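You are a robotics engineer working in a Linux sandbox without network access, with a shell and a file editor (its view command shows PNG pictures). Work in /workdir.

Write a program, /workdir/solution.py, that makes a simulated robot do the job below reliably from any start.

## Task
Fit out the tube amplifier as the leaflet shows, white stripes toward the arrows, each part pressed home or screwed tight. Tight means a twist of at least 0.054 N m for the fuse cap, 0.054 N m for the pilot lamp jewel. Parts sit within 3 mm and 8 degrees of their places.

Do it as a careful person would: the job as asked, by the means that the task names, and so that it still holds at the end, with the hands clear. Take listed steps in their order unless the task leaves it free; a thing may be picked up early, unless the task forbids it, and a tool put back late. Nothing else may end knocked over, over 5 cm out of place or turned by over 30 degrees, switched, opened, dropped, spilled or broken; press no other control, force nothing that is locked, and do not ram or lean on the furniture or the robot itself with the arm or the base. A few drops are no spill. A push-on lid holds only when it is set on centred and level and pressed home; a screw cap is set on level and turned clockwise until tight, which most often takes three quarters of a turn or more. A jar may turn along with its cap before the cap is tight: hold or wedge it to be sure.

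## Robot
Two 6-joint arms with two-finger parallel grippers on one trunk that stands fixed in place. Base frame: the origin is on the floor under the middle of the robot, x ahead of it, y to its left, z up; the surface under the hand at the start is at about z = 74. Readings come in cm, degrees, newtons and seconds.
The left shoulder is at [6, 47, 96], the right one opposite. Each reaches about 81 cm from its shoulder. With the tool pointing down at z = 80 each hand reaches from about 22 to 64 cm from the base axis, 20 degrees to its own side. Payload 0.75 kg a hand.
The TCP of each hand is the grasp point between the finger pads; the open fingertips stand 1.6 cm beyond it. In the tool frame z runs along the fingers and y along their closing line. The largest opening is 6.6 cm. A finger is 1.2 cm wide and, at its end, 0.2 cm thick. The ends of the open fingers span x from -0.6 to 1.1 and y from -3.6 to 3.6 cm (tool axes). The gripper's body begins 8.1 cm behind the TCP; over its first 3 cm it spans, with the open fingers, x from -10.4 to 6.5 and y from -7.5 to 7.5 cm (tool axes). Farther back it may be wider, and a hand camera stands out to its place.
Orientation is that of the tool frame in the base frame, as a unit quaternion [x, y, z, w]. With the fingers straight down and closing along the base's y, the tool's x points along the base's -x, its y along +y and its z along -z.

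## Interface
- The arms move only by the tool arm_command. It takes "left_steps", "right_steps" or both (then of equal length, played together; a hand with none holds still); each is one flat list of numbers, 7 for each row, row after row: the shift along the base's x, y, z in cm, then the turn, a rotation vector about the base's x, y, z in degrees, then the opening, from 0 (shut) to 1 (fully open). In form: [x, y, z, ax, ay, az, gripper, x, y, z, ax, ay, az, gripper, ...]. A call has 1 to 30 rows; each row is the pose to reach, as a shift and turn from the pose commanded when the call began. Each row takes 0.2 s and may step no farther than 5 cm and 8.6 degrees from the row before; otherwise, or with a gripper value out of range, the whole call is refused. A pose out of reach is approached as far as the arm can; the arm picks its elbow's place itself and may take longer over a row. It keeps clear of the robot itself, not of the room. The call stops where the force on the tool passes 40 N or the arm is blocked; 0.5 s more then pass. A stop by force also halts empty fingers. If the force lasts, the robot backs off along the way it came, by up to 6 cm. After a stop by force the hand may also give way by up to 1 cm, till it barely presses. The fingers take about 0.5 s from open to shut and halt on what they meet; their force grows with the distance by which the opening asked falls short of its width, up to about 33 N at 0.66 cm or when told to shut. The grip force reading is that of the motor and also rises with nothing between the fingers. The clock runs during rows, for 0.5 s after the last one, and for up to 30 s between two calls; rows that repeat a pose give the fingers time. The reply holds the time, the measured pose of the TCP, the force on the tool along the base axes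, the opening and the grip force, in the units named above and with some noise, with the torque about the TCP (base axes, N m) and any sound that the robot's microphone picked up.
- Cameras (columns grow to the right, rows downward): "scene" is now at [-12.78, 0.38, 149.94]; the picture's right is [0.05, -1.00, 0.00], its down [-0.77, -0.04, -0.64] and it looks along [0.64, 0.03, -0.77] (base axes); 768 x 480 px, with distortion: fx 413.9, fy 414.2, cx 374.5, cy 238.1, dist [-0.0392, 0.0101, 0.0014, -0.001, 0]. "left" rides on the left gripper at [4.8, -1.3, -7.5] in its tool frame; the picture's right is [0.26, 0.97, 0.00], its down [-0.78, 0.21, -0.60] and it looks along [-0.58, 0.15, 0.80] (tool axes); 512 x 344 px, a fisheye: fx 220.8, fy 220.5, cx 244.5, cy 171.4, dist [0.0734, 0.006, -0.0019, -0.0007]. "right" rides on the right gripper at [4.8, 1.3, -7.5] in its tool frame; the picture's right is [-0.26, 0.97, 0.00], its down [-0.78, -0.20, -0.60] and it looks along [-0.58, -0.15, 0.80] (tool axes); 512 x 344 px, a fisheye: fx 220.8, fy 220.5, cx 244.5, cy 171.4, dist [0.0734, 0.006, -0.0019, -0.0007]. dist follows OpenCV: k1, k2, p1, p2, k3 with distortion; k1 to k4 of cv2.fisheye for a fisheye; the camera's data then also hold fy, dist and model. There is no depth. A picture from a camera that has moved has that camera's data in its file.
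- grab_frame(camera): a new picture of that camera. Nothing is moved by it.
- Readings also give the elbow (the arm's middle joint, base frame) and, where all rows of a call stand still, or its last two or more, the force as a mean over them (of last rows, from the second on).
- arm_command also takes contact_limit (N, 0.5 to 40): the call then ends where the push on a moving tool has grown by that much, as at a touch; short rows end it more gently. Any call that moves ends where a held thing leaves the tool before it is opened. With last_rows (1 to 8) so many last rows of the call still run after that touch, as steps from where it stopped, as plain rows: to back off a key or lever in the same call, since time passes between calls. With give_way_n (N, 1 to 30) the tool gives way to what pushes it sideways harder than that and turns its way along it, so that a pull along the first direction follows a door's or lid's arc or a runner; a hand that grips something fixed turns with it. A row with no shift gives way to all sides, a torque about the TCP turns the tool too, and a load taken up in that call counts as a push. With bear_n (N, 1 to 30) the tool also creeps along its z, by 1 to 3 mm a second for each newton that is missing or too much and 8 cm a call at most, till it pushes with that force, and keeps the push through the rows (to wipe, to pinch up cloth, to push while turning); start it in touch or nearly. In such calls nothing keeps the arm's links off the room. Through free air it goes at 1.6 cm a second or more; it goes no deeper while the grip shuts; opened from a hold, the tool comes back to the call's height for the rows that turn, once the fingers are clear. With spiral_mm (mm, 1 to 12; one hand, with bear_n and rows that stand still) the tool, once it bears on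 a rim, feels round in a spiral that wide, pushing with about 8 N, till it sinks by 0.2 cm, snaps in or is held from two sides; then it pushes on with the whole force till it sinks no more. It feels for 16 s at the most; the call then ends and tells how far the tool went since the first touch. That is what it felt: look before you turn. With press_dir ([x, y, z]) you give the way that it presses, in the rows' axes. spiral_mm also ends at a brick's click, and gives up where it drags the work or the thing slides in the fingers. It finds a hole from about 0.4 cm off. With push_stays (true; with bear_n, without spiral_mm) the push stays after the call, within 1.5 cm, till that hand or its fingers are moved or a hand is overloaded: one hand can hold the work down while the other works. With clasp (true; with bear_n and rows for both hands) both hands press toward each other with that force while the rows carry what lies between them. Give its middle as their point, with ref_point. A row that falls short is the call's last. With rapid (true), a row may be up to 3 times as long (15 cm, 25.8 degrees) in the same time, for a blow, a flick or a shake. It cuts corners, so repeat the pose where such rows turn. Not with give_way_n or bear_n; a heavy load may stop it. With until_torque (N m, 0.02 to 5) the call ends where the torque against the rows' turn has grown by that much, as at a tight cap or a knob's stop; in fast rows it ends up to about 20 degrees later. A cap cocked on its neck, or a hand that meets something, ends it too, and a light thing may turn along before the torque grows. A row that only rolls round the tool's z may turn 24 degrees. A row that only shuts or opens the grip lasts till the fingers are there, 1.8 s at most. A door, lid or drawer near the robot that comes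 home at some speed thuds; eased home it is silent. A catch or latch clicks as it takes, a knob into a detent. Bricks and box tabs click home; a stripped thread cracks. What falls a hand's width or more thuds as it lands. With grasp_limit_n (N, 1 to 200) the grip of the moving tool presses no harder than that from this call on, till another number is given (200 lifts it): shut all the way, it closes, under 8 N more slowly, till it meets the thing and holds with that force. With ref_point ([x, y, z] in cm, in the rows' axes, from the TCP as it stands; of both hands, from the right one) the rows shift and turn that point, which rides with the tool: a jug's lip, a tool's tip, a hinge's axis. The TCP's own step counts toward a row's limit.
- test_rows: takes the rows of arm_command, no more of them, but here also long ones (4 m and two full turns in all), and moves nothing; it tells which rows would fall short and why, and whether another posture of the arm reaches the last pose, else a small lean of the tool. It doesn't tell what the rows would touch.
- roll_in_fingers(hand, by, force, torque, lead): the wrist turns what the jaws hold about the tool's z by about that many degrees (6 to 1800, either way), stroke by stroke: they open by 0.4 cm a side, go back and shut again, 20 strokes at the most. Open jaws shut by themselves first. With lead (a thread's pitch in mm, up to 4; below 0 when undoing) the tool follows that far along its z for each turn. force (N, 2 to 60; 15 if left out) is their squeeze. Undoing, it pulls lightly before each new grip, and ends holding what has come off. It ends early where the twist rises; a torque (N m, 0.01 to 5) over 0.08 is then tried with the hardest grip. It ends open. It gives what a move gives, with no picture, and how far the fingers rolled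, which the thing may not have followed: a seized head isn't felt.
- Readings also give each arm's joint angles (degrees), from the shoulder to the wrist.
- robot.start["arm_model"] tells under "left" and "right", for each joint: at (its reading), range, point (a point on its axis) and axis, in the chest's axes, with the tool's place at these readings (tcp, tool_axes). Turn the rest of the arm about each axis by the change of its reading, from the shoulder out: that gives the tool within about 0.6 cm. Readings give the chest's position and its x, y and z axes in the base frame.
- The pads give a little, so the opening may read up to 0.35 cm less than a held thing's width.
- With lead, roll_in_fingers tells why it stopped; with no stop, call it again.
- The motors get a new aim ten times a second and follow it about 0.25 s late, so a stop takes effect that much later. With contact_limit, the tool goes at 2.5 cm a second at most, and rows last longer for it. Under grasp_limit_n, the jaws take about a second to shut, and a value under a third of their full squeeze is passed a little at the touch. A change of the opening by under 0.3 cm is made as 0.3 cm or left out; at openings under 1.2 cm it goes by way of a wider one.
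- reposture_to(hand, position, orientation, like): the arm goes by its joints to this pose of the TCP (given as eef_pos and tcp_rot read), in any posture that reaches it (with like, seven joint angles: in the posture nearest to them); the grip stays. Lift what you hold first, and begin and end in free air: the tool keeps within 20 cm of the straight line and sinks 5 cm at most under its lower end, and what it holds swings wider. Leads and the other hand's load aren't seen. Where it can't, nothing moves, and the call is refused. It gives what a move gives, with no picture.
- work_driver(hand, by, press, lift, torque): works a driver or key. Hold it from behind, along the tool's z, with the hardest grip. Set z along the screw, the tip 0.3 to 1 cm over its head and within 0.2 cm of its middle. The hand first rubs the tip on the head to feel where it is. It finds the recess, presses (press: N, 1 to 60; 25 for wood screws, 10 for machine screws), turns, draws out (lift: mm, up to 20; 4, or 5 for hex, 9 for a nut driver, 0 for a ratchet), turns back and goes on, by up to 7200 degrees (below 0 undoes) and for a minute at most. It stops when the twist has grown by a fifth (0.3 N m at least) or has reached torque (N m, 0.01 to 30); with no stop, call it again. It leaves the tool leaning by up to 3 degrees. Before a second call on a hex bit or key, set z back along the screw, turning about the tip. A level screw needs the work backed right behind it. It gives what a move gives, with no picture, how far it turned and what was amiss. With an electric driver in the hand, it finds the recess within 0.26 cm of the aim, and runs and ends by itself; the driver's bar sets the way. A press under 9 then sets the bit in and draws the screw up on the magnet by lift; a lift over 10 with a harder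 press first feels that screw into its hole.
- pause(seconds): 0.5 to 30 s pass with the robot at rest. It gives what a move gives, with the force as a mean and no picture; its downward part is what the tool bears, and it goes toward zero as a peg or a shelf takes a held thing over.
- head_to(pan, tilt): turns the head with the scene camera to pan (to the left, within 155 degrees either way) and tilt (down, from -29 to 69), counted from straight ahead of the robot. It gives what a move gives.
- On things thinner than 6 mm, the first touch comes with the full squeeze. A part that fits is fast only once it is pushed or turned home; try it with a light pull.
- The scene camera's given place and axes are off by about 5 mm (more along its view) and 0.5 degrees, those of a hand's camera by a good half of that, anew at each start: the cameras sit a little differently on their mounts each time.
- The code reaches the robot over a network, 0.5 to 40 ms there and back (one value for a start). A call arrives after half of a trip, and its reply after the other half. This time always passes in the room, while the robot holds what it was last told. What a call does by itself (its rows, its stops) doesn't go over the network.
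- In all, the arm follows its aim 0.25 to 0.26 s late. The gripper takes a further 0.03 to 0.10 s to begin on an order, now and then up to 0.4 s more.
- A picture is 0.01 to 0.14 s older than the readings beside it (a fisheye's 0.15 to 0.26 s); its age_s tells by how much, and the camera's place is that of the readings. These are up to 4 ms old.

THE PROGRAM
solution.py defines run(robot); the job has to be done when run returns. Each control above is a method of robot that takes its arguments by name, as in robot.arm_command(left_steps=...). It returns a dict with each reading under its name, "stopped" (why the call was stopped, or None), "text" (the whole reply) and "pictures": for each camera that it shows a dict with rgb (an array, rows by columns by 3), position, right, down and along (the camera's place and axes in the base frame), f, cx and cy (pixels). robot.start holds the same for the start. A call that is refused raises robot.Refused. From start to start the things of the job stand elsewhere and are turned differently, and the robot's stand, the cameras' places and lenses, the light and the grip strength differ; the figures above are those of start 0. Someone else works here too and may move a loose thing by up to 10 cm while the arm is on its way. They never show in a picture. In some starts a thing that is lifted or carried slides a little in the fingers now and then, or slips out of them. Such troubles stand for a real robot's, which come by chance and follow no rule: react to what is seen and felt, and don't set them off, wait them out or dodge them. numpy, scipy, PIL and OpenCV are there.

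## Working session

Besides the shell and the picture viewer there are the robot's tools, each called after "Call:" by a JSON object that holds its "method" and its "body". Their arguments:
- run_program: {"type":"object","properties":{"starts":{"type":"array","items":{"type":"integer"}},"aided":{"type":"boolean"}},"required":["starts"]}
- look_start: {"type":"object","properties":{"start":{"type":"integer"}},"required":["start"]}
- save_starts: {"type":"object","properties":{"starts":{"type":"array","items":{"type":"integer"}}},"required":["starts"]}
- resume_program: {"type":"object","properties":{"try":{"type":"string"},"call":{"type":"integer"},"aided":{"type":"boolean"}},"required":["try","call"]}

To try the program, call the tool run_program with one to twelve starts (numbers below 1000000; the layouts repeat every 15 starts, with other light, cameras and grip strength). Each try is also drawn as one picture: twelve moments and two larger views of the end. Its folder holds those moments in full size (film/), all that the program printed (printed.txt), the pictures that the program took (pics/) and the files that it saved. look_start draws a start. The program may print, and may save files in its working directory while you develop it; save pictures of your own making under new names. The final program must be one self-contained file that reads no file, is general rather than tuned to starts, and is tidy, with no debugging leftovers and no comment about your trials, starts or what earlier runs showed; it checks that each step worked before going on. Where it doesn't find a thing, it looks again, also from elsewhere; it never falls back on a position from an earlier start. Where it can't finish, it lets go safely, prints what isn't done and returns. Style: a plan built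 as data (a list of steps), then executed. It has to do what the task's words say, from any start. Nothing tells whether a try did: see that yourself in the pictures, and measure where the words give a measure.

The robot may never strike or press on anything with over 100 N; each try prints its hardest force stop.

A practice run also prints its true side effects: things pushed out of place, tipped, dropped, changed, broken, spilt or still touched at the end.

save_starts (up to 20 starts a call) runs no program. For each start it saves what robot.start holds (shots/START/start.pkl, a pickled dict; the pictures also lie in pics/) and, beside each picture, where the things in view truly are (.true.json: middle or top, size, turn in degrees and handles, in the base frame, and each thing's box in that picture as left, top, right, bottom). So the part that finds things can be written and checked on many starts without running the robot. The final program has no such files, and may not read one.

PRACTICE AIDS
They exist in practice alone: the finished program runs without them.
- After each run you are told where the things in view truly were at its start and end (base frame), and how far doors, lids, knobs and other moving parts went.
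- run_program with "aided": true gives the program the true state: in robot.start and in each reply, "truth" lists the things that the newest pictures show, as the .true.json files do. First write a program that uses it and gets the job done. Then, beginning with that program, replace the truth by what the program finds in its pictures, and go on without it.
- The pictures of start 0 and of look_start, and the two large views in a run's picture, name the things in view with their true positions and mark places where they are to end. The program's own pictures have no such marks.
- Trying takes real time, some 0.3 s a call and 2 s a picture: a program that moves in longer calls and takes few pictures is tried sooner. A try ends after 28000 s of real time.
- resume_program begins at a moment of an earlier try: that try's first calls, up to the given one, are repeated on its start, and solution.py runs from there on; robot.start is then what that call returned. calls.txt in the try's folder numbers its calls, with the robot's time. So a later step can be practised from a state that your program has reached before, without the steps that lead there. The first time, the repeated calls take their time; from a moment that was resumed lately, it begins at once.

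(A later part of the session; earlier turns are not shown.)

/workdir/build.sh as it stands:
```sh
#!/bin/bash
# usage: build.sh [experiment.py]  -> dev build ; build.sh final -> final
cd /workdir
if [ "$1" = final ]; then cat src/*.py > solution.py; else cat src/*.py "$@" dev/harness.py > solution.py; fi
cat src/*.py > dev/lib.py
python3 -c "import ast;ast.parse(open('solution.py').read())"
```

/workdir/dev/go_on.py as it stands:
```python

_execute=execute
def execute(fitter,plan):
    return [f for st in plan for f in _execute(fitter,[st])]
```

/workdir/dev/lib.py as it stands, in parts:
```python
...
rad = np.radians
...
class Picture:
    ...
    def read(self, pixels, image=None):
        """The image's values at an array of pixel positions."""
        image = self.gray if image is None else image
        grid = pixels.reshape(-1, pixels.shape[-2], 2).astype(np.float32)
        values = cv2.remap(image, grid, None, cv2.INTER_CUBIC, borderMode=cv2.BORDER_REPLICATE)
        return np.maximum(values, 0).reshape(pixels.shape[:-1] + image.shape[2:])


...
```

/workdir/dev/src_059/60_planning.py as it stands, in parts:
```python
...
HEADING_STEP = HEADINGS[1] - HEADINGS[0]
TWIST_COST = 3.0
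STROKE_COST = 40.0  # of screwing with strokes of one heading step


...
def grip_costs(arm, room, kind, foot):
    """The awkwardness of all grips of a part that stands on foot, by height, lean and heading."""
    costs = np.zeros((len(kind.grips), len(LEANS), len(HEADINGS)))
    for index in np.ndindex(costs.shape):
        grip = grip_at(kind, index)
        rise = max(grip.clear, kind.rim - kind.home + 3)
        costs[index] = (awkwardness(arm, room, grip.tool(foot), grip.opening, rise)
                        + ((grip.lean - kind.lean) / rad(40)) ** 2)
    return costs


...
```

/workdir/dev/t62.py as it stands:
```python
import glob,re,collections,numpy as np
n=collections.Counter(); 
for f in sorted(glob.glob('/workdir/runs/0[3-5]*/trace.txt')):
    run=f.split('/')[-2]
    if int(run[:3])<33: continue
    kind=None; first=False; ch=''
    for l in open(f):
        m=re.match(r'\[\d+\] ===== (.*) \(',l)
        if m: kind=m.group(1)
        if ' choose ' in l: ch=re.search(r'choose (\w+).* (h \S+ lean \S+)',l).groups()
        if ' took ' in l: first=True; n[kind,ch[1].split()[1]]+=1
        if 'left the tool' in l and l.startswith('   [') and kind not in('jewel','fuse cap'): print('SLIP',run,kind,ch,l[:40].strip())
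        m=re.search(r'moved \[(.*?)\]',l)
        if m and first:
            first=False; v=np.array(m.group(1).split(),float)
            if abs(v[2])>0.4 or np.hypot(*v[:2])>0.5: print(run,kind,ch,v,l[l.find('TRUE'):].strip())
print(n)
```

```bash
cd /workdir && cat dev/dry.py | head -70; grep -h "choose" -A0 runs/039_start1{05,06,07,08,09,10}/trace.txt | grep "h 7.4\|h 5.8" | cut -c1-140
```

```text
"""kinematic dry run on made-up layouts: dry.py first last"""
import os; os.environ['OMP_NUM_THREADS']=os.environ['OPENBLAS_NUM_THREADS']='1'
from logs import *
import lib,sys,time
exec(open('/workdir/dev/trace.py').read().split('F=None')[0])
LAY=pickle.load(open('/workdir/dev/layouts.pkl','rb'))
NOTE=[]
def send(s,aims,rest=0,grip=None,**k):
    if grip is not None: s.grip=grip; s.opening=grip
    return True
def follow(s,path,rest=2,grip=None,**k):
    if len(path): s.joints=path[-1]
    return send(s,[],0,grip)
def settle(s,tool,*a,**k):
    j=s.joints_for(tool)
    if j is None: NOTE.append('UNREACH')
    else: s.joints=j
    return 0.0
Arm.send=send; Arm.follow=follow; Arm.settle=settle; Arm.lower=settle; Arm.relax=lambda s:True; Arm.look=lambda s:None
Arm.press=lambda s,*a,**k:s.sounds.append('snap'); Bench.locate=lambda *a,**k:True
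def close_on(arm,frame,grip):
    arm.opening=grip.width; arm.grip=0; return inverse(arm.tool)@frame
Fitter.close_on=staticmethod(close_on); Fitter.view_load=lambda s,a:s.bench.chassis
Fitter.see_in_seat=lambda s,a,p,seat:(s.bench.chassis@seat,s.bench.chassis@seat,True)
Fitter.survey=lambda s:[s.park(a) for a in s.arms]
def inspect(self,arm,part):
    if part.viewed: return
    room,(radius,low,high)=self.bench.room(),part.kind.stripe
    face=yaw_of(part.frame)+np.pi/2
    for h in sorted(STRIPE_HEADINGS,key=lambda h:abs(wrap(h-face))):
        t=vantage(arm,room,part.place+rot_z(h)@[-radius-0.1,0,(low+high)/2],h,(12,14,16,18,21),(42,52,32,62))
        if t is not None: break
    else: NOTE.append('NOVIEW'); t=None
    if t is not None:
        self.travel(arm,t,FULL_OPENING)
        if abs(wrap(h-face))>rad(35): NOTE.append('%s view %.0f'%(part.kind.name[:3],np.degrees(wrap(h-face))))
    part.viewed=[0]; part.odds=np.zeros(360); part.odds[0]=12
Fitter.inspect=inspect
def screw(self,arm,seat):
    load=self.loads[arm]; load.grip.heading=yaw_of(arm.tool)+np.pi
    grip,foot,room=load.grip,seat[:3,3]-0.5*load.part.kind.short*UP,self.bench.room(load.part)
    first,last=(stroke_end(arm,room,grip,foot,way) for way in (1,-1)); NOTE.append('%s stroke %.0f lean %.0f'%(load.part.kind.name[:3],np.degrees(first-last),np.degrees(grip.lean))); return True
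Fitter.screw_down=screw
_ch=Fitter.choose
def choose(s,kind,seat):
    a,m=_ch(s,kind,seat)
    if m.in_place or (m.cost>5 and kind.fastening!='screw'): NOTE.append('%s%s cost %.0f lean %.0f'%(kind.name[:3],' TWIST'*m.in_place,m.cost,np.degrees(m.grip.lean)))
    return a,m
Fitter.choose=choose
_fw=lib.find_way
def fw(arm,room,goal,points):
    up,on=_fw(arm,room,goal,points)
    g=min(room.gaps(apply(arm.tool_at(j),points)).min() for j in up+on)
    if g<0.15: NOTE.append('gap %.1f'%g)
    return up,on
lib.find_way=fw
def edge(frame,half,p): return outside(*(abs(apply(inverse(frame),p)[:2])-half))
def outline(f,h): return [apply(f,[x*h[0],y*h[1],0]) for x in np.linspace(-1,1,9) for y in np.linspace(-1,1,9)]
def layout(seed):
    r=np.random.default_rng(seed); U=r.uniform; F=thaw(LAY[seed%15],NS(Refused=ZeroDivisionError)); b=F.bench
    while True:
        y=U(-5,11); b.chassis=pose([U(45,59),y,PLATE_Z],rot_z(rad(U(-104,-76))))
        fr=[pose([U(51,64),y+U(29,38),0],rot_z(rad(U(-126,-54)))),pose([U(55,68.5),y+U(-37,-29),0],rot_z(rad(U(-118,-62))))]
        if all(min(edge(b.chassis,CHASSIS_HALF,p) for p in outline(f,R[0]))>2 for f,R in zip(fr,RACKS)): break
    b.racks={i:(f,RACKS[i][0]) for i,f in enumerate(fr)}; b.parts=[]
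    for i,offs in enumerate([[20,-35,0,55,-20,40,10],[30,-25,-50,0]]):
        for (kind,place),o in zip(RACKS[i][1],offs): b.parts.append(Part(kind,pose(apply(fr[i],[*place,kind.stand]),rot_z(yaw_of(fr[i])+rad(o))),i))
    for kind,(xs,ys) in {SHIELD:((27,53),(10,36)),KNOB:((27,55),(-43,-10)),FUSE_CAP:((37,52),(-32,-15)),JEWEL:((26,47),(30,46))}.items():
        for _ in range(LOOSE_PARTS[kind]):
            while True:
[208] choose right [ 70.07 -29.7   74.8 ] cost 0.3 h 7.4 lean 30 head 0 turn 48 sure 12.7 views 0 
[247] choose right [ 69.28 -16.72  74.8 ] cost 1.2 h 5.8 lean 36 head 24 turn -32 sure 12.5 views 2 
[246] choose right [ 65.81 -41.42  74.8 ] cost 0.0 h 7.4 lean 18 head -12 turn 56 sure 16.7 views 0 
[279] choose right [ 66.99 -28.48  74.8 ] cost 0.1 h 5.8 lean 24 head 24 turn -25 sure 12.3 views 2 
[246] choose right [ 65.8  -32.34  74.8 ] cost 0.5 h 5.8 lean 30 head -24 turn 65 sure 16.7 views 0 
[348] choose right [ 68.03 -19.57  74.8 ] cost 0.6 h 7.4 lean 36 head 42 turn -15 sure 13.8 views 2 
[380] choose right [ 65.95 -32.36  74.8 ] cost 0.1 h 5.8 lean 24 head -24 turn 67 sure 14.4 views 2 
[212] choose right [ 58.06 -38.48  74.8 ] cost 0.0 h 7.4 lean 18 head -12 turn 68 sure 16.8 views 0 
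[266] choose right [ 59.18 -25.57  74.8 ] cost 0.0 h 7.4 lean 18 head 30 turn -12 sure 13.2 views 2 
[210] choose right [ 60.36 -42.09  74.8 ] cost 0.0 h 7.4 lean 18 head -6 turn 45 sure 15.8 views 0 
[250] choose right [ 58.93 -29.16  74.8 ] cost 0.1 h 7.4 lean 18 head 24 turn -36 sure 11.8 views 2 
[242] choose right [ 65.31 -40.68  74.8 ] cost 0.0 h 7.4 lean 18 head 0 turn 41 sure 14.8 views 2 
[301] choose right [ 63.8  -27.81  74.8 ] cost 0.1 h 7.4 lean 18 head 36 turn -39 sure 10.1 views 2 
```

```bash
cd /workdir && sed -n '/^\[246\] choose/,/^\[348\] choose/p' runs/039_start107/trace.txt | cut -c1-210; grep -l "passed its limit" runs/03[4-9]*/trace.txt | wc -l; for f in $(grep -l "passed its limit" runs/03[4-9]*/trace.txt); do awk -v f=$f '/=====/{k=$0} /choose/{c=$0} /passed its limit/&&/^   \[/{print f, k, substr(c,index(c,"h ")), substr($0,1,50)}' $f; done | cut -c1-220
```

```text
[246] choose right [ 65.8  -32.34  74.8 ] cost 0.5 h 5.8 lean 30 head -24 turn 65 sure 16.7 views 0 
[249]  locate 1 True 0.68 [ 65.88 -32.39] TRUE d [-0.06 -0.42  0.  ] yaw -65 tilt 0
[253]  locate 1 True 0.64 [ 65.84 -32.36] TRUE d [-0.02 -0.38  0.  ] yaw -65 tilt 0
[253]  locate 2 True 0.67 [ 65.85 -32.37] TRUE d [-0.03 -0.39  0.  ] yaw -65 tilt 0
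[257]  lower h 0.06 off [0.05 0.1 ] rot [ 0.7 -0.8  0.5] F [-11.7, -5.0, 1.3]
[258]  took opening 3.38 of 3.42 pad off [0.1  0.04 0.04]
[261]   stripe -1 turn -1 sure 16.5
[261]  view fits 0.63 0.63 0.63 0.58 0.32 0.40 own moved [ 0.15 -0.08 -0.02] marks 15 at [14.9   0.66  3.79] yaw -0.9 tilt [-1.2 -0.6] TRUE d [-0.09 -0.3  -0.09] yaw 0 tilt 1
[264]   stripe 0 turn 0 sure 16.5
[264]  view fits 0.57 0.57 0.56 0.55 0.27 0.31 own moved [ 0.14 -0.07 -0.01] marks 14 at [14.56  1.08  2.92] yaw 0.0 tilt [0.2 0. ] TRUE d [ 0.   -0.3  -0.12] yaw 1 tilt 1
[276]  lower h 1.49 off [0.39 0.19] rot [0.8 0.2 0.4] F [5.9, 3.5, 4.2]
[282]   stripe 2 turn 2 sure 16.5
[282]  view fits 0.60 0.60 0.60 0.60 0.35 0.35 own moved [ 0.05  0.   -0.03] marks 13 at [14.27  1.15  3.16] yaw 1.7 tilt [ 0.6 -0. ] TRUE d [ 0.11 -0.25 -0.06] yaw 1 tilt 0
[296]  lower h 1.17 off [0.26 0.23] rot [-0.2  0.6  0.1] F [3.2, 1.8, 6.9]
   [299] stops so far: 2, the hardest at 40 N | stopped in row 8 (right hand): the force on the tool passed its limit at 40 N (the readings are from after the stop); the commanded pose is now the measured one
fit: the right arm was stopped: stopped in row 8 (right hand): the force on the tool passed its limit at 40 N (the readings are from after the stop); the commanded pose is now the measured one
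[301] put back
[307]   stripe -65 turn -2 sure 16.5
[307]  view fits 0.50 0.67 0.67 0.72 0.30 0.34 0.50 0.66 0.66 0.72 0.32 0.29 0.49 0.65 0.66 0.71 0.34 0.28 own moved [ 0.78 -0.38  0.05] marks None at [42.38  6.69 -1.15] yaw -65.3 tilt [-2.9 -6. ] TRUE d [-0.2
[314]   stripe -65 turn 0 sure 16.5
[314]  view fits 0.42 0.63 0.64 0.63 0.31 0.39 0.47 0.66 0.66 0.66 0.41 0.40 0.46 0.66 0.66 0.68 0.39 0.39 own moved [ 0.76 -0.36 -0.1 ] marks None at [41.73  6.25 -1.76] yaw -65.3 tilt [1.9 1.5] TRUE d [ 0.23 
[318]  lower h 2.21 off [0.1  0.09] rot [ 0.5 -0.4  0.2] F [22.6, 8.1, -2.2]
[328]   stripe -65 turn 0 sure 16.5
[328]  view fits 0.47 0.71 0.72 0.72 0.25 0.39 0.47 0.70 0.71 0.71 0.29 0.37 0.46 0.70 0.70 0.69 0.34 0.39 own moved [ 0.77 -0.36 -0.09] marks None at [41.87  6.62 -1.44] yaw -65.1 tilt [1.2 0.2] TRUE d [ 0.12 
[336]  lower h 0.02 off [-0.03 -0.08] rot [ 0.1  1.3 -0.3] F [2.1, 1.0, 6.0]
[343] survey 19 [55.52  9.34] [('shield', [31.4, 26.8]), ('shield', [37.4, 33.3]), ('shield', [32.4, 44.1]), ('knob', [34.7, -20.4]), ('knob', [29.5, -8.4]), ('knob', [28.5, -15.2]), ('fuse c', [49.0, -16.0]), 
[343] ===== capacitor (14.5, 1.0)
[348] choose right [ 68.03 -19.57  74.8 ] cost 0.6 h 7.4 lean 36 head 42 turn -15 sure 13.8 views 2 
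10
runs/034_start79/trace.txt [786] ===== jewel (-15.0, -9.0) h 0.8 lean 12 head 132 turn -114      [898] stops so far: 1, the hardest at 58 N | st
runs/034_start79/trace.txt [786] ===== jewel (-15.0, -9.0) h 0.8 lean 12 head 132 turn -114      [899] stops so far: 2, the hardest at 58 N | st
runs/034_start79/trace.txt [786] ===== jewel (-15.0, -9.0) h 0.8 lean 12 head 132 turn -114      [911] stops so far: 3, the hardest at 58 N | st
runs/034_start79/trace.txt [786] ===== jewel (-15.0, -9.0) h 0.8 lean 12 head 132 turn -114      [912] stops so far: 4, the hardest at 58 N | st
runs/034_start79/trace.txt [786] ===== jewel (-15.0, -9.0) h 0.8 lean 12 head 132 turn -114      [923] stops so far: 5, the hardest at 66 N | st
runs/034_start79/trace.txt [786] ===== jewel (-15.0, -9.0) h 0.8 lean 12 head 132 turn -114      [924] stops so far: 6, the hardest at 66 N | st
runs/034_start82/trace.txt [722] ===== jewel (-15.0, -9.0) h 0.8 lean 12 head -162 turn 180      [842] stops so far: 1, the hardest at 58 N | st
runs/034_start82/trace.txt [722] ===== jewel (-15.0, -9.0) h 0.8 lean 12 head -162 turn 180      [843] stops so far: 2, the hardest at 58 N | st
runs/034_start82/trace.txt [722] ===== jewel (-15.0, -9.0) h 0.8 lean 12 head -162 turn 180      [858] stops so far: 3, the hardest at 62 N | st
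runs/034_start82/trace.txt [722] ===== jewel (-15.0, -9.0) h 0.8 lean 12 head -162 turn 180      [859] stops so far: 4, the hardest at 62 N | st
runs/034_start82/trace.txt [722] ===== jewel (-15.0, -9.0) h 0.8 lean 12 head -162 turn 180      [871] stops so far: 5, the hardest at 62 N | st
runs/034_start84/trace.txt [830] ===== jewel (-15.0, -9.0) h 0.8 lean 18 head 96 turn -72      [939] stops so far: 1, the hardest at 40 N | st
runs/034_start84/trace.txt [830] ===== jewel (-15.0, -9.0) h 0.8 lean 18 head 96 turn -72      [950] stops so far: 2, the hardest at 45 N | st
runs/034_start84/trace.txt [830] ===== jewel (-15.0, -9.0) h 0.8 lean 18 head 96 turn -72      [960] stops so far: 3, the hardest at 45 N | st
runs/034_start84/trace.txt [830] ===== jewel (-15.0, -9.0) h 0.8 lean 18 head 96 turn -72      [961] stops so far: 4, the hardest at 48 N | st
runs/034_start84/trace.txt [830] ===== jewel (-15.0, -9.0) h 0.8 lean 18 head 96 turn -72      [962] stops so far: 5, the hardest at 48 N | st
runs/034_start84/trace.txt [1005] ===== knob (8.5, -8.8) h 1.4 lean 18 head -108 turn 114      [1053] stops so far: 6, the hardest at 48 N | s
runs/034_start85/trace.txt [759] ===== jewel (-15.0, -9.0) h 0.8 lean 12 head 120 turn -96      [866] stops so far: 1, the hardest at 40 N | st
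runs/034_start85/trace.txt [759] ===== jewel (-15.0, -9.0) h 0.8 lean 12 head 120 turn -96      [867] stops so far: 2, the hardest at 40 N | st
runs/034_start85/trace.txt [759] ===== jewel (-15.0, -9.0) h 0.8 lean 12 head 120 turn -96      [879] stops so far: 3, the hardest at 51 N | st
runs/034_start85/trace.txt [759] ===== jewel (-15.0, -9.0) h 0.8 lean 12 head 120 turn -96      [880] stops so far: 4, the hardest at 51 N | st
runs/035_start89/trace.txt [612] ===== shield (0.0, -4.4) h 4.6 lean 36 head 162 turn -210      [655] stops so far: 1, the hardest at 42 N | st
runs/035_start89/trace.txt [612] ===== shield (0.0, -4.4) h 4.6 lean 36 head 162 turn -210      [657] stops so far: 2, the hardest at 42 N | st
runs/036_start99/trace.txt [42] ===== power tube (2.8999999999999986, 1.0) h 8.3 lean 48 head 36 turn -72 sure 11.3 views 1     [86] heard: snap | stops so far: 1, the hardest
runs/038_start100/trace.txt [97] ===== capacitor (12.2, -4.4) h 7.4 lean 12 head -48 turn 49 sure 11.5 views 1     [146] stops so far: 1, the hardest at 40 N | st
runs/038_start104/trace.txt [42] ===== capacitor (14.5, 1.0) h 7.4 lean 18 head 18 turn -32 sure 11.8 views 2     [80] stops so far: 1, the hardest at 40 N | sto
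runs/039_start107/trace.txt [42] ===== power tube (2.8999999999999986, 1.0) h 8.3 lean 30 head -36 turn 5 sure 22.3 views 2     [82] stops so far: 1, the hardest at 40 N | sto
runs/039_start107/trace.txt [241] ===== capacitor (14.5, 1.0) h 5.8 lean 30 head -24 turn 65 sure 16.7 views 0     [299] stops so far: 2, the hardest at 40 N | st
runs/039_start116/trace.txt [42] ===== power tube (2.8999999999999986, 1.0) h 8.3 lean 42 head -90 turn 39 sure 13.0 views 1     [84] heard: snap | stops so far: 1, the hardest
```

```bash
cd /workdir && python3 - <<'E'
p='src/60_planning.py'; s=open(p).read()
s=s.replace('''TWIST_COST = 3.0
''','''TWIST_COST = 3.0
SHALLOW_COST = 0.6  # for each cm that a grip lies nearer to the part's top than need be
''')
s=s.replace('''                        + ((grip.lean - kind.lean) / rad(40)) ** 2)''','''                        + ((grip.lean - kind.lean) / rad(40)) ** 2 + SHALLOW_COST * (grip.height - min(kind.grips)))''')
open(p,'w').write(s)
E
awk 'length>120' src/*.py; sed -n 70,120p dev/dry.py; nproc
```

```text
            while True:
                p=np.array([U(*xs),y+U(*ys),TABLE_Z])
                if all(norm(p[:2]-q.place[:2])>4.2 for q in b.parts) and all(edge(f,h,p)>3 for f,h in [(b.chassis,CHASSIS_HALF),*b.racks.values()]): break
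            b.parts.append(Part(kind,pose(p)))
    b.mark_bounds(); return F
if __name__=='__main__':
  for seed in range(int(sys.argv[1]),int(sys.argv[2])) if len(sys.argv)==3 else map(int,sys.argv[2:]):
    F=layout(seed); b=F.bench; NOTE.clear(); t=time.time(); left=[]
    lib.print=lambda *a:NOTE.append('!'+a[0])
    for st in PLAN: left+=execute(F,[st])
    print(seed,'FAIL'*bool(left),'c',b.chassis[:2,3].round(),'%.0f'%np.degrees(yaw_of(b.chassis)),*['r %s %.0f'%(f[:2,3].round(),np.degrees(yaw_of(f))) for f,h in b.racks.values()],list(dict.fromkeys(NOTE)),'%.0fs'%(time.time()-t),flush=True)
2
```

```bash
cd /workdir && ./build.sh dev/trace.py dev/go_on.py && sed -i 's/^Fitter.survey=lambda/Fitter.stripe_miss=lambda *a:0.0\nFitter.survey=lambda/' dev/dry.py && sed -i "s/^    a,m=_ch(s,kind,seat)$/    a,m=_ch(s,kind,seat)\n    if len(kind.grips)>1 and m.grip.height>min(kind.grips): NOTE.append(kind.name[:3]+' high')/" dev/dry.py && cd dev && (timeout 550 python3 dry.py 0 8 > /tmp/d1.txt 2>&1 & timeout 550 python3 dry.py 8 16 > /tmp/d2.txt 2>&1; wait); cat /tmp/d1.txt /tmp/d2.txt | cut -c1-330
```

```text
0  c [49.  5.] -103 r [51. 42.] -60 r [ 63. -26.] -88 ['fus stroke 30 lean 24', 'jew stroke 132 lean 12'] 28s
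1  c [58.  3.] -100 r [63. 35.] -96 r [ 66. -31.] -87 ['fus stroke 30 lean 54', 'jew stroke 129 lean 12'] 18s
2  c [49. -1.] -81 r [52. 34.] -74 r [ 58. -37.] -103 ['fus stroke 69 lean 18', 'jew stroke 117 lean 18'] 27s
3  c [50. -3.] -90 r [57. 31.] -73 r [ 68. -38.] -82 ['fus stroke 66 lean 18', 'jew stroke 135 lean 12'] 23s
4  c [52. 10.] -77 r [52. 45.] -99 r [ 66. -26.] -69 ['fus stroke 33 lean 36', 'jew stroke 135 lean 12'] 25s
5  c [54. 11.] -97 r [57. 49.] -61 r [ 66. -23.] -90 ['fus stroke 18 lean 60', 'jew stroke 132 lean 12'] 21s
6  c [50.  4.] -94 r [56. 41.] -80 r [ 64. -31.] -80 ['fus stroke 45 lean 18', 'jew stroke 129 lean 12'] 23s
7  c [58.  5.] -82 r [54. 37.] -63 r [ 55. -25.] -73 ['fus stroke 33 lean 36', 'jew stroke 135 lean 12'] 21s
8  c [59.  0.] -95 r [61. 37.] -98 r [ 61. -34.] -112 ['fus stroke 33 lean 30', 'jew stroke 135 lean 12'] 19s
9  c [49.  9.] -87 r [61. 44.] -60 r [ 67. -21.] -117 ['fus stroke 36 lean 36', 'jew stroke 129 lean 12'] 25s
10  c [48. 10.] -81 r [53. 44.] -116 r [ 64. -20.] -94 ['fus stroke 36 lean 30', 'jew stroke 129 lean 12'] 26s
11  c [50.  5.] -90 r [60. 36.] -116 r [ 66. -27.] -89 ['fus stroke 42 lean 30', 'jew stroke 135 lean 12'] 24s
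12  c [58. -1.] -99 r [53. 31.] -109 r [ 64. -37.] -68 ['pow cost 5 lean 54', 'fus stroke 36 lean 30', 'jew stroke 117 lean 18'] 21s
13  c [49. 11.] -81 r [52. 44.] -67 r [ 61. -22.] -111 ['fus stroke 30 lean 30', 'jew stroke 129 lean 12'] 24s
14  c [50.  8.] -84 r [62. 43.] -87 r [ 65. -23.] -92 ['fus stroke 39 lean 36', 'jew stroke 132 lean 12'] 20s
15  c [56.  6.] -94 r [52. 40.] -115 r [ 65. -28.] -92 ['gap -0.0', 'fus stroke 27 lean 48', 'jew stroke 135 lean 12'] 22s
```

```bash
cd /workdir && printf '\nPLAN=PLAN[:2]\n' > dev/e52.py && ./build.sh dev/trace.py dev/go_on.py dev/e52.py
```

```text
(no output)
```

Call:
{"method": "run_program", "body": {"starts": [156,160,147,82,88,95,103,149,107,99], "aided": true}}

```text
start 156: the program ran to its end; ended at 516 s after 327 calls; force stops 0; side effects: none; picture: runs/061_start156/film.png
truly, at the start (base frame, cm): amplifier chassis middle [49.9, -1.2, 80.1], turned -86.0 degrees; power tube middle [59.1, 40.5, 80.2], turned -47.0 degrees; power tube middle [61.5, 34.6, 80.2], turned -102.0 degrees; power tube middle [64.0, 28.7, 80.2], turned -67.0 degrees; power tube middle [53.5, 38.2, 80.2], turned -12.0 degrees; rectifier tube middle [63.8, -31.8, 81.0], turned -116.0 degrees; plug-in capacitor middle [63.9, -25.0, 79.2], turned -61.0 degrees; plug-in capacitor middle [63.7, -38.0, 79.2], turned -141.0 degrees; preamp tube middle [56.0, 32.3, 78.3], turned -87.0 degrees; tube shield middle [36.1, 21.7, 77.1], turned -81.0 degrees; control knob middle [42.3, -24.6, 75.0], turned -105.0 degrees; preamp tube middle [58.5, 26.4, 78.3], turned -27.0 degrees; tube shield middle [40.0, 27.7, 77.1], turned -119.0 degrees; control knob middle [50.3, -34.9, 75.0], turned -113.0 degrees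; preamp tube middle [53.3, 24.3, 78.3], turned -57.0 degrees; tube shield middle [29.7, 22.7, 77.1], turned -55.0 degrees
truly, at the end (base frame, cm): amplifier chassis middle [49.9, -1.2, 80.1], turned -86.0 degrees; power tube middle [50.5, 1.7, 85.3], turned -91.0 degrees; power tube middle [50.1, 7.5, 85.3], turned -85.0 degrees; power tube middle [49.7, 13.3, 85.3], turned -84.0 degrees; power tube middle [50.9, -4.0, 85.3], turned -87.0 degrees; rectifier tube middle [51.3, -9.8, 86.0], turned -87.0 degrees; plug-in capacitor middle [46.1, -13.7, 84.3], turned -86.0 degrees; plug-in capacitor middle [51.6, -15.6, 84.3], turned -87.0 degrees; preamp tube middle [56.0, 32.3, 78.3], turned -87.0 degrees; tube shield middle [36.1, 21.7, 77.1], turned -81.0 degrees; control knob middle [42.3, -24.6, 75.0], turned -105.0 degrees; preamp tube middle [58.5, 26.4, 78.3], turned -27.0 degrees; tube shield middle [40.0, 27.7, 77.1], turned -119.0 degrees; control knob middle [50.3, -34.9, 75.0], turned -113.0 degrees; preamp tube middle [53.3, 24.3, 78.3], turned -57.0 degrees; tube shield middle [29.7, 22.7, 77.1], turned -55.0 degrees
All parts are fitted.
real time 616, cpu 42, calls 327

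start 160: the program ran to its end; ended at 542 s after 338 calls; force stops 1, the hardest at 40 N; side effects: none; picture: runs/061_start160/film.png
truly, at the start (base frame, cm): amplifier chassis middle [58.1, -2.6, 80.1], turned -84.0 degrees; power tube middle [65.5, 39.2, 80.2], turned -63.0 degrees; power tube middle [66.3, 32.9, 80.2], turned -118.0 degrees; power tube middle [67.1, 26.5, 80.2], turned -83.0 degrees; power tube middle [59.6, 38.5, 80.2], turned -28.0 degrees; rectifier tube middle [63.2, -36.2, 81.0], turned -109.0 degrees; plug-in capacitor middle [62.4, -29.4, 79.2], turned -54.0 degrees; plug-in capacitor middle [63.9, -42.3, 79.2], turned -134.0 degrees; preamp tube middle [60.3, 32.2, 78.3], turned -103.0 degrees; tube shield middle [37.4, 23.8, 77.1], turned -57.0 degrees; control knob middle [32.8, -21.5, 75.0], turned -73.0 degrees; preamp tube middle [61.1, 25.8, 78.3], turned -43.0 degrees; tube shield middle [43.1, 19.9, 77.1], turned -73.0 degrees; control knob middle [46.7, -34.9, 75.0], turned -111.0 degrees; preamp tube middle [55.5, 25.1, 78.3], turned -73.0 degrees; tube shield middle [45.8, 28.5, 77.1], turned -88.0 degrees
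truly, at the end (base frame, cm): amplifier chassis middle [58.1, -2.6, 80.1], turned -84.0 degrees; glass fuse middle [57.1, -33.4, 76.0], turned -84.0 degrees; power tube middle [58.6, 0.3, 85.3], turned -84.0 degrees; power tube middle [58.0, 6.1, 85.3], turned -81.0 degrees; power tube middle [57.4, 11.9, 85.3], turned -83.0 degrees; power tube middle [59.1, -5.4, 85.3], turned -83.0 degrees; rectifier tube middle [59.7, -11.2, 86.0], turned -85.0 degrees; plug-in capacitor middle [60.3, -17.0, 84.3], turned -84.0 degrees; plug-in capacitor middle [54.7, -15.2, 84.3], turned -82.0 degrees; preamp tube middle [60.3, 32.2, 78.3], turned -103.0 degrees; tube shield middle [37.4, 23.8, 77.1], turned -57.0 degrees; control knob middle [32.8, -21.5, 75.0], turned -73.0 degrees; preamp tube middle [61.1, 25.8, 78.3], turned -43.0 degrees; tube shield middle [43.1, 19.9, 77.1], turned -73.0 degrees; control knob middle [46.7, -34.9, 75.0], turned -111.0 degrees; preamp tube middle [55.5, 25.1, 78.3], turned -73.0 degrees
All parts are fitted.
real time 630, cpu 42, calls 338

start 147: the program ran to its end; ended at 517 s after 322 calls; force stops 0; side effects: none; picture: runs/061_start147/film.png
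truly, at the start (base frame, cm): amplifier chassis middle [46.8, -1.3, 80.1], turned -96.0 degrees; power tube middle [58.4, 40.6, 80.2], turned -69.0 degrees; power tube middle [58.5, 34.2, 80.2], turned -124.0 degrees; power tube middle [58.7, 27.8, 80.2], turned -89.0 degrees; power tube middle [52.4, 40.5, 80.2], turned -34.0 degrees; rectifier tube middle [65.6, -33.4, 81.0], turned -123.0 degrees; plug-in capacitor middle [66.6, -26.6, 79.2], turned -68.0 degrees; plug-in capacitor middle [64.7, -39.5, 79.2], turned -148.0 degrees; preamp tube middle [52.5, 34.1, 78.3], turned -109.0 degrees; tube shield middle [37.1, 23.4, 77.1], turned -67.0 degrees; control knob middle [52.1, -26.2, 75.0], turned -105.0 degrees; preamp tube middle [52.7, 27.7, 78.3], turned -49.0 degrees; tube shield middle [28.6, 21.1, 77.1], turned -91.0 degrees; control knob middle [38.8, -24.2, 75.0], turned -74.0 degrees; preamp tube middle [47.1, 27.5, 78.3], turned -79.0 degrees; tube shield middle [53.1, 21.2, 77.1], turned -73.0 degrees
truly, at the end (base frame, cm): amplifier chassis middle [46.8, -1.3, 80.1], turned -96.0 degrees; power tube middle [47.9, 1.5, 85.3], turned -96.0 degrees; power tube middle [48.6, 7.3, 85.3], turned -96.0 degrees; power tube middle [49.2, 13.0, 85.3], turned -96.0 degrees; power tube middle [47.3, -4.3, 85.3], turned -97.0 degrees; rectifier tube middle [46.7, -10.0, 86.0], turned -97.0 degrees; plug-in capacitor middle [40.9, -12.9, 84.3], turned -97.0 degrees; plug-in capacitor middle [46.1, -15.8, 84.3], turned -97.0 degrees; preamp tube middle [52.5, 34.1, 78.3], turned -109.0 degrees; tube shield middle [37.1, 23.4, 77.1], turned -67.0 degrees; control knob middle [52.1, -26.2, 75.0], turned -105.0 degrees; preamp tube middle [52.7, 27.7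, 78.3], turned -49.0 degrees; tube shield middle [28.6, 21.1, 77.1], turned -91.0 degrees; control knob middle [38.8, -24.2, 75.0], turned -74.0 degrees; preamp tube middle [47.1, 27.5, 78.3], turned -79.0 degrees; tube shield middle [53.1, 21.2, 77.1], turned -73.0 degrees
fit: the right arm was stopped: stopped in row 5 (right hand): the held thing left the tool; the commanded pose is now the measured one
All parts are fitted.
real time 620, cpu 48, calls 322

start 82: the program ran to its end; ended at 461 s after 292 calls; force stops 0; side effects: none; picture: runs/061_start82/film.png
truly, at the start (base frame, cm): amplifier chassis middle [49.9, -0.5, 80.1], turned -90.0 degrees; power tube middle [64.6, 40.2, 80.2], turned -57.0 degrees; power tube middle [66.0, 33.9, 80.2], turned -112.0 degrees; power tube middle [67.4, 27.7, 80.2], turned -77.0 degrees; power tube middle [58.7, 38.8, 80.2], turned -22.0 degrees; rectifier tube middle [62.0, -35.3, 81.0], turned -110.0 degrees; plug-in capacitor middle [61.4, -28.5, 79.2], turned -55.0 degrees; plug-in capacitor middle [62.5, -41.5, 79.2], turned -135.0 degrees; preamp tube middle [60.2, 32.6, 78.3], turned -97.0 degrees; tube shield middle [38.2, 21.9, 77.1], turned -101.0 degrees; control knob middle [48.1, -22.3, 75.0], turned -109.0 degrees; preamp tube middle [61.6, 26.3, 78.3], turned -37.0 degrees; tube shield middle [39.2, 26.7, 77.1], turned -86.0 degrees; control knob middle [32.8, -19.8, 75.0], turned -81.0 degrees; preamp tube middle [56.1, 25.1, 78.3], turned -67.0 degrees; tube shield middle [46.3, 34.9, 77.1], turned -56.0 degrees
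truly, at the end (base frame, cm): amplifier chassis middle [49.9, -0.5, 80.1], turned -90.0 degrees; power tube middle [50.7, 2.4, 85.3], turned -89.0 degrees; power tube middle [50.7, 8.2, 85.3], turned -90.0 degrees; power tube middle [50.7, 14.0, 85.3], turned -89.0 degrees; power tube middle [50.6, -3.4, 85.3], turned -89.0 degrees; rectifier tube middle [50.6, -9.2, 86.0], turned -90.0 degrees; plug-in capacitor middle [45.2, -12.7, 84.3], turned -89.0 degrees; plug-in capacitor middle [50.5, -15.0, 84.3], turned -91.0 degrees; preamp tube middle [60.2, 32.6, 78.3], turned -97.0 degrees; tube shield middle [38.2, 21.9, 77.1], turned -101.0 degrees; control knob middle [48.1, -22.3, 75.0], turned -109.0 degrees; preamp tube middle [61.6, 26.3, 78.3], turned -37.0 degrees; tube shield middle [39.2, 26.7, 77.1], turned -86.0 degrees; control knob middle [32.8, -19.8, 75.0], turned -81.0 degrees; preamp tube middle [56.1, 25.1, 78.3], turned -67.0 degrees; tube shield middle [46.3, 34.9, 77.1], turned -56.0 degrees
All parts are fitted.
real time 559, cpu 42, calls 292

start 88: the program ran to its end; ended at 543 s after 345 calls; force stops 1, the hardest at 40 N; side effects: none; picture: runs/061_start88/film.png
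truly, at the start (base frame, cm): amplifier chassis middle [52.2, -1.7, 80.1], turned -87.0 degrees; power tube middle [61.5, 42.1, 80.2], turned -63.0 degrees; power tube middle [62.3, 35.8, 80.2], turned -118.0 degrees; power tube middle [63.1, 29.4, 80.2], turned -83.0 degrees; power tube middle [55.5, 41.4, 80.2], turned -28.0 degrees; rectifier tube middle [65.7, -33.7, 81.0], turned -129.0 degrees; plug-in capacitor middle [67.3, -27.1, 79.2], turned -74.0 degrees; plug-in capacitor middle [64.2, -39.8, 79.2], turned -154.0 degrees; preamp tube middle [56.3, 35.0, 78.3], turned -103.0 degrees; tube shield middle [36.1, 21.0, 77.1], turned -101.0 degrees; control knob middle [34.4, -13.9, 75.0], turned -113.0 degrees; preamp tube middle [57.1, 28.7, 78.3], turned -43.0 degrees; tube shield middle [39.1, 27.5, 77.1], turned -106.0 degrees; control knob middle [50.3, -36.2, 75.0], turned -54.0 degrees; preamp tube middle [51.6, 28.0, 78.3], turned -73.0 degrees; tube shield middle [30.9, 24.5, 77.1], turned -124.0 degrees
truly, at the end (base frame, cm): amplifier chassis middle [52.2, -1.7, 80.1], turned -87.0 degrees; power tube middle [52.9, 1.2, 85.3], turned -86.0 degrees; power tube middle [52.6, 7.0, 85.3], turned -85.0 degrees; power tube middle [52.3, 12.8, 85.3], turned -87.0 degrees; power tube middle [53.2, -4.6, 85.3], turned -88.0 degrees; rectifier tube middle [53.5, -10.4, 86.0], turned -88.0 degrees; plug-in capacitor middle [48.2, -14.2, 84.3], turned -88.0 degrees; plug-in capacitor middle [53.8, -16.2, 84.3], turned -88.0 degrees; preamp tube middle [56.3, 35.0, 78.3], turned -103.0 degrees; tube shield middle [36.1, 21.0, 77.1], turned -101.0 degrees; control knob middle [34.4, -13.9, 75.0], turned -113.0 degrees; preamp tube middle [57.1,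 28.7, 78.3], turned -43.0 degrees; tube shield middle [39.1, 27.5, 77.1], turned -106.0 degrees; control knob middle [50.3, -36.2, 75.0], turned -54.0 degrees; preamp tube middle [51.6, 28.0, 78.3], turned -73.0 degrees; tube shield middle [30.9, 24.5, 77.1], turned -124.0 degrees
All parts are fitted.
real time 634, cpu 45, calls 345

start 95: the program ran to its end; ended at 529 s after 341 calls; force stops 0; side effects: none; picture: runs/061_start95/film.png
truly, at the start (base frame, cm): amplifier chassis middle [51.3, -0.8, 80.1], turned -92.0 degrees; power tube middle [57.3, 43.2, 80.2], turned -35.0 degrees; power tube middle [61.0, 38.0, 80.2], turned -90.0 degrees; power tube middle [64.6, 32.8, 80.2], turned -55.0 degrees; power tube middle [52.4, 39.8, 80.2], turned 0.0 degrees; rectifier tube middle [64.4, -34.6, 81.0], turned -109.0 degrees; plug-in capacitor middle [63.6, -27.9, 79.2], turned -54.0 degrees; plug-in capacitor middle [65.0, -40.8, 79.2], turned -134.0 degrees; preamp tube middle [56.1, 34.6, 78.3], turned -75.0 degrees; tube shield middle [38.0, 22.9, 77.1], turned -98.0 degrees; control knob middle [31.4, -23.4, 75.0], turned -125.0 degrees; preamp tube middle [59.7, 29.3, 78.3], turned -15.0 degrees; tube shield middle [37.3, 28.4, 77.1], turned -115.0 degrees; control knob middle [39.8, -31.1, 75.0], turned -86.0 degrees; preamp tube middle [55.2, 26.1, 78.3], turned -45.0 degrees; tube shield middle [28.3, 23.1, 77.1], turned -84.0 degrees
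truly, at the end (base frame, cm): amplifier chassis middle [51.3, -0.8, 80.1], turned -92.0 degrees; power tube middle [52.2, 2.1, 85.3], turned -91.0 degrees; power tube middle [52.4, 7.9, 85.3], turned -90.0 degrees; power tube middle [52.6, 13.6, 85.3], turned -91.0 degrees; power tube middle [52.0, -3.7, 85.3], turned -91.0 degrees; rectifier tube middle [51.9, -9.5, 86.0], turned -92.0 degrees; plug-in capacitor middle [46.4, -12.9, 84.3], turned -92.0 degrees; plug-in capacitor middle [51.7, -15.3, 84.3], turned -93.0 degrees; preamp tube middle [56.1, 34.6, 78.3], turned -75.0 degrees; tube shield middle [38.0, 22.9, 77.1], turned -98.0 degrees; control knob middle [31.4, -23.4, 75.0], turned -125.0 degrees; preamp tube middle [59.7, 29.3, 78.3], turned -15.0 degrees; tube shield middle [37.3, 28.4, 77.1], turned -115.0 degrees; control knob middle [39.8, -31.1, 75.0], turned -86.0 degrees; preamp tube middle [55.2, 26.1, 78.3], turned -45.0 degrees; tube shield middle [28.3, 23.1, 77.1], turned -84.0 degrees
All parts are fitted.
real time 630, cpu 46, calls 341

start 103: the program ran to its end; ended at 541 s after 342 calls; force stops 0; side effects: none; picture: runs/061_start103/film.png
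truly, at the start (base frame, cm): amplifier chassis middle [52.2, -1.7, 80.1], turned -87.0 degrees; power tube middle [61.5, 42.1, 80.2], turned -63.0 degrees; power tube middle [62.3, 35.8, 80.2], turned -118.0 degrees; power tube middle [63.1, 29.4, 80.2], turned -83.0 degrees; power tube middle [55.5, 41.4, 80.2], turned -28.0 degrees; rectifier tube middle [65.7, -33.7, 81.0], turned -129.0 degrees; plug-in capacitor middle [67.4, -27.1, 79.2], turned -74.0 degrees; plug-in capacitor middle [64.2, -39.7, 79.2], turned -154.0 degrees; preamp tube middle [56.3, 35.0, 78.3], turned -103.0 degrees; tube shield middle [36.1, 21.0, 77.1], turned -101.0 degrees; control knob middle [34.4, -13.9, 75.0], turned -113.0 degrees; preamp tube middle [57.1, 28.7, 78.3], turned -43.0 degrees; tube shield middle [39.1, 27.5, 77.1], turned -106.0 degrees; control knob middle [50.3, -36.2, 75.0], turned -54.0 degrees; preamp tube middle [51.6, 28.0, 78.3], turned -73.0 degrees; tube shield middle [30.9, 24.5, 77.1], turned -124.0 degrees
truly, at the end (base frame, cm): amplifier chassis middle [52.2, -1.7, 80.1], turned -87.0 degrees; power tube middle [52.9, 1.2, 85.3], turned -88.0 degrees; power tube middle [52.6, 7.0, 85.3], turned -87.0 degrees; power tube middle [52.3, 12.8, 85.3], turned -85.0 degrees; power tube middle [53.2, -4.6, 85.3], turned -86.0 degrees; rectifier tube middle [53.5, -10.4, 86.0], turned -87.0 degrees; plug-in capacitor middle [48.2, -14.2, 84.3], turned -88.0 degrees; plug-in capacitor middle [53.8, -16.2, 84.3], turned -85.0 degrees; preamp tube middle [56.3, 35.0, 78.3], turned -103.0 degrees; tube shield middle [36.1, 21.0, 77.1], turned -101.0 degrees; control knob middle [34.4, -13.9, 75.0], turned -113.0 degrees; preamp tube middle [57.1,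 28.7, 78.3], turned -43.0 degrees; tube shield middle [39.1, 27.5, 77.1], turned -106.0 degrees; control knob middle [50.3, -36.2, 75.0], turned -54.0 degrees; preamp tube middle [51.6, 28.0, 78.3], turned -73.0 degrees; tube shield middle [30.9, 24.5, 77.1], turned -124.0 degrees
All parts are fitted.
real time 650, cpu 44, calls 342

start 149: the program ran to its end; ended at 531 s after 338 calls; force stops 0; side effects: none; picture: runs/061_start149/film.png
truly, at the start (base frame, cm): amplifier chassis middle [55.9, -2.4, 80.1], turned -86.0 degrees; power tube middle [69.0, 37.8, 80.2], turned -92.0 degrees; power tube middle [66.5, 31.8, 80.2], turned -147.0 degrees; power tube middle [64.1, 25.9, 80.2], turned -112.0 degrees; power tube middle [63.4, 40.0, 80.2], turned -57.0 degrees; rectifier tube middle [65.0, -36.1, 81.0], turned -109.0 degrees; plug-in capacitor middle [64.2, -29.4, 79.2], turned -54.0 degrees; plug-in capacitor middle [65.6, -42.3, 79.2], turned -134.0 degrees; preamp tube middle [61.0, 34.1, 78.3], turned -132.0 degrees; tube shield middle [32.1, 17.9, 77.1], turned -63.0 degrees; control knob middle [35.0, -13.4, 75.0], turned -63.0 degrees; preamp tube middle [58.6, 28.2, 78.3], turned -72.0 degrees; tube shield middle [35.4, 24.5, 77.1], turned -62.0 degrees; control knob middle [33.0, -26.6, 75.0], turned -55.0 degrees; preamp tube middle [53.4, 30.3, 78.3], turned -102.0 degrees; tube shield middle [41.3, 29.8, 77.1], turned -65.0 degrees
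truly, at the end (base frame, cm): amplifier chassis middle [55.9, -2.4, 80.1], turned -86.0 degrees; glass fuse middle [58.9, -33.4, 76.0], turned -84.0 degrees; power tube middle [56.5, 0.6, 85.3], turned -85.0 degrees; power tube middle [56.0, 6.4, 85.3], turned -84.0 degrees; power tube middle [55.6, 12.2, 85.3], turned -84.0 degrees; power tube middle [56.9, -5.2, 85.3], turned -84.0 degrees; rectifier tube middle [57.4, -11.0, 86.0], turned -85.0 degrees; plug-in capacitor middle [52.3, -14.9, 84.3], turned -85.0 degrees; plug-in capacitor middle [57.7, -16.8, 84.3], turned -86.0 degrees; preamp tube middle [61.0, 34.1, 78.3], turned -132.0 degrees; tube shield middle [32.1, 17.9, 77.1], turned -63.0 degrees; control knob middle [35.0, -13.4, 75.0], turned -63.0 degrees; preamp tube middle [58.6, 28.2, 78.3], turned -72.0 degrees; tube shield middle [35.4, 24.5, 77.1], turned -62.0 degrees; control knob middle [33.0, -26.6, 75.0], turned -55.0 degrees; preamp tube middle [53.4, 30.3, 78.3], turned -102.0 degrees
All parts are fitted.
real time 636, cpu 45, calls 338

start 107: the program ran to its end; ended at 491 s after 315 calls; force stops 0; side effects: none; picture: runs/061_start107/film.png
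truly, at the start (base frame, cm): amplifier chassis middle [55.7, 9.6, 80.1], turned -84.0 degrees; power tube middle [65.2, 48.9, 80.2], turned -90.0 degrees; power tube middle [63.0, 42.9, 80.2], turned -145.0 degrees; power tube middle [60.8, 36.9, 80.2], turned -110.0 degrees; power tube middle [59.6, 51.0, 80.2], turned -55.0 degrees; rectifier tube middle [67.1, -25.9, 81.0], turned -124.0 degrees; plug-in capacitor middle [68.2, -19.2, 79.2], turned -69.0 degrees; preamp tube middle [57.4, 45.0, 78.3], turned -130.0 degrees; tube shield middle [31.3, 26.9, 77.1], turned -89.0 degrees; control knob middle [29.6, -8.5, 75.0], turned -93.0 degrees; preamp tube middle [55.2, 38.9, 78.3], turned -70.0 degrees; tube shield middle [37.3, 33.5, 77.1], turned -96.0 degrees; control knob middle [28.7, -15.3, 75.0], turned -65.0 degrees; preamp tube middle [49.9, 40.8, 78.3], turned -100.0 degrees; tube shield middle [32.2, 44.4, 77.1], turned -59.0 degrees; control knob middle [34.9, -20.4, 75.0], turned -86.0 degrees
truly, at the end (base frame, cm): amplifier chassis middle [55.7, 9.6, 80.1], turned -84.0 degrees; power tube middle [56.8, 6.8, 85.3], turned -85.0 degrees; power tube middle [55.6, 18.3, 85.3], turned -84.0 degrees; power tube middle [55.0, 24.1, 85.3], turned -83.0 degrees; power tube middle [56.2, 12.5, 85.3], turned -83.0 degrees; rectifier tube middle [57.4, 1.0, 86.0], turned -83.0 degrees; plug-in capacitor middle [52.4, -3.0, 84.3], turned -84.0 degrees; plug-in capacitor middle [57.9, -4.8, 84.3], turned -83.0 degrees; preamp tube middle [57.4, 45.0, 78.3], turned -130.0 degrees; tube shield middle [31.3, 26.9, 77.1], turned -89.0 degrees; control knob middle [29.6, -8.5, 75.0], turned -93.0 degrees; preamp tube middle [55.2, 38.9, 78.3], turned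 -70.0 degrees; tube shield middle [37.3, 33.5, 77.1], turned -96.0 degrees; control knob middle [28.7, -15.3, 75.0], turned -65.0 degrees; preamp tube middle [49.9, 40.8, 78.3], turned -100.0 degrees; tube shield middle [32.2, 44.4, 77.1], turned -59.0 degrees
All parts are fitted.
real time 574, cpu 44, calls 315

start 99: the program ran to its end; ended at 518 s after 329 calls; force stops 0; side effects: none; picture: runs/061_start99/film.png
truly, at the start (base frame, cm): amplifier chassis middle [57.6, -3.0, 80.1], turned -94.0 degrees; power tube middle [59.7, 37.1, 80.2], turned -58.0 degrees; power tube middle [61.0, 30.8, 80.2], turned -113.0 degrees; power tube middle [62.4, 24.6, 80.2], turned -78.0 degrees; power tube middle [53.8, 35.8, 80.2], turned -23.0 degrees; rectifier tube middle [59.7, -36.9, 81.0], turned -105.0 degrees; plug-in capacitor middle [58.5, -30.2, 79.2], turned -50.0 degrees; plug-in capacitor middle [60.8, -43.0, 79.2], turned -130.0 degrees; preamp tube middle [55.2, 29.5, 78.3], turned -98.0 degrees; tube shield middle [31.7, 14.3, 77.1], turned -92.0 degrees; control knob middle [38.2, -15.9, 75.0], turned -92.0 degrees; preamp tube middle [56.5, 23.3, 78.3], turned -38.0 degrees; tube shield middle [38.8, 25.2, 77.1], turned -99.0 degrees; control knob middle [37.8, -24.1, 75.0], turned -114.0 degrees; preamp tube middle [51.1, 22.1, 78.3], turned -68.0 degrees; tube shield middle [32.6, 21.7, 77.1], turned -112.0 degrees
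truly, at the end (base frame, cm): amplifier chassis middle [57.6, -3.0, 80.1], turned -94.0 degrees; glass fuse middle [53.5, -34.5, 76.0], turned -80.0 degrees; power tube middle [59.1, 5.6, 85.3], turned -95.0 degrees; power tube middle [59.5, 11.4, 85.3], turned -95.0 degrees; power tube middle [58.6, -0.2, 85.3], turned -94.0 degrees; power tube middle [58.2, -6.0, 85.3], turned -92.0 degrees; rectifier tube middle [57.7, -11.7, 86.0], turned -94.0 degrees; plug-in capacitor middle [52.1, -14.8, 84.3], turned -96.0 degrees; plug-in capacitor middle [57.3, -17.5, 84.3], turned -94.0 degrees; preamp tube middle [55.2, 29.5, 78.3], turned -98.0 degrees; tube shield middle [31.7, 14.3, 77.1], turned -92.0 degrees; control knob middle [38.2, -15.9, 75.0], turned -92.0 degrees; preamp tube middle [56.5, 23.3, 78.3], turned -38.0 degrees; tube shield middle [38.8, 25.2, 77.1], turned -99.0 degrees; control knob middle [37.8, -24.1, 75.0], turned -114.0 degrees; preamp tube middle [51.1, 22.1, 78.3], turned -68.0 degrees
All parts are fitted.
real time 646, cpu 45, calls 329
```

```bash
cd /workdir && sed 's/<33: continue/<61: continue/' dev/t62.py > /tmp/t.py && python3 /tmp/t.py; for f in runs/061*/trace.txt; do awk -v f=$f '/=====/{k=$0} /choose/{c=$0} /passed its limit/&&/^   \[/{print f, k, substr(c,index(c,"h ")), substr($0,1,70)}' $f; done | cut -c1-220; for r in 039 061; do echo $r; cat runs/${r}_*/trace.txt | awk '/=====/{k=$3} /=====/{n[k]++} / lower h /{l[k]++} /pressed/{p[k]++} /TWIST/{t[k]++} END{for(k in n) if(k~/power|capac|rect/) print k,n[k],"lower/fit",l[k]/n[k],"press/fit",p[k]/n[k],"twist",t[k]+0}'; done; cat runs/061_*/trace.txt | grep " MISS " | awk '{print $3, $4, $(NF-2)}' | sort -n | tail -6
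```

```text
Counter()
runs/061_start160/trace.txt [230] ===== capacitor (14.5, 1.0) h 5.8 lean 24 head 72 turn -30 sure 11.2 views 2     [277] stops so far: 1, the hardest at 40 N | stopped in row 4 (righ
runs/061_start88/trace.txt [99] ===== power tube (-2.9000000000000004, 1.0) h 6.5 lean 24 head -18 turn -24 sure 22.7 views 10     [140] stops so far: 1, the hardest at 40 N | stopped in row 4 (left
039
capacitor 25 lower/fit 2.24 press/fit 2.08 twist 0
rectifier 12 lower/fit 2.08333 press/fit 1 twist 0
power 48 lower/fit 2.04167 press/fit 1.08333 twist 0
061
capacitor 20 lower/fit 2.1 press/fit 2.45 twist 0
rectifier 11 lower/fit 1.90909 press/fit 0.909091 twist 0
power 40 lower/fit 2.175 press/fit 1.075 twist 1
2.3 2.3 2
2.3 2.4 1
2.4 2.3 2
2.4 2.5 2
2.9 2.9 3
4.6 -4.5 -5
```

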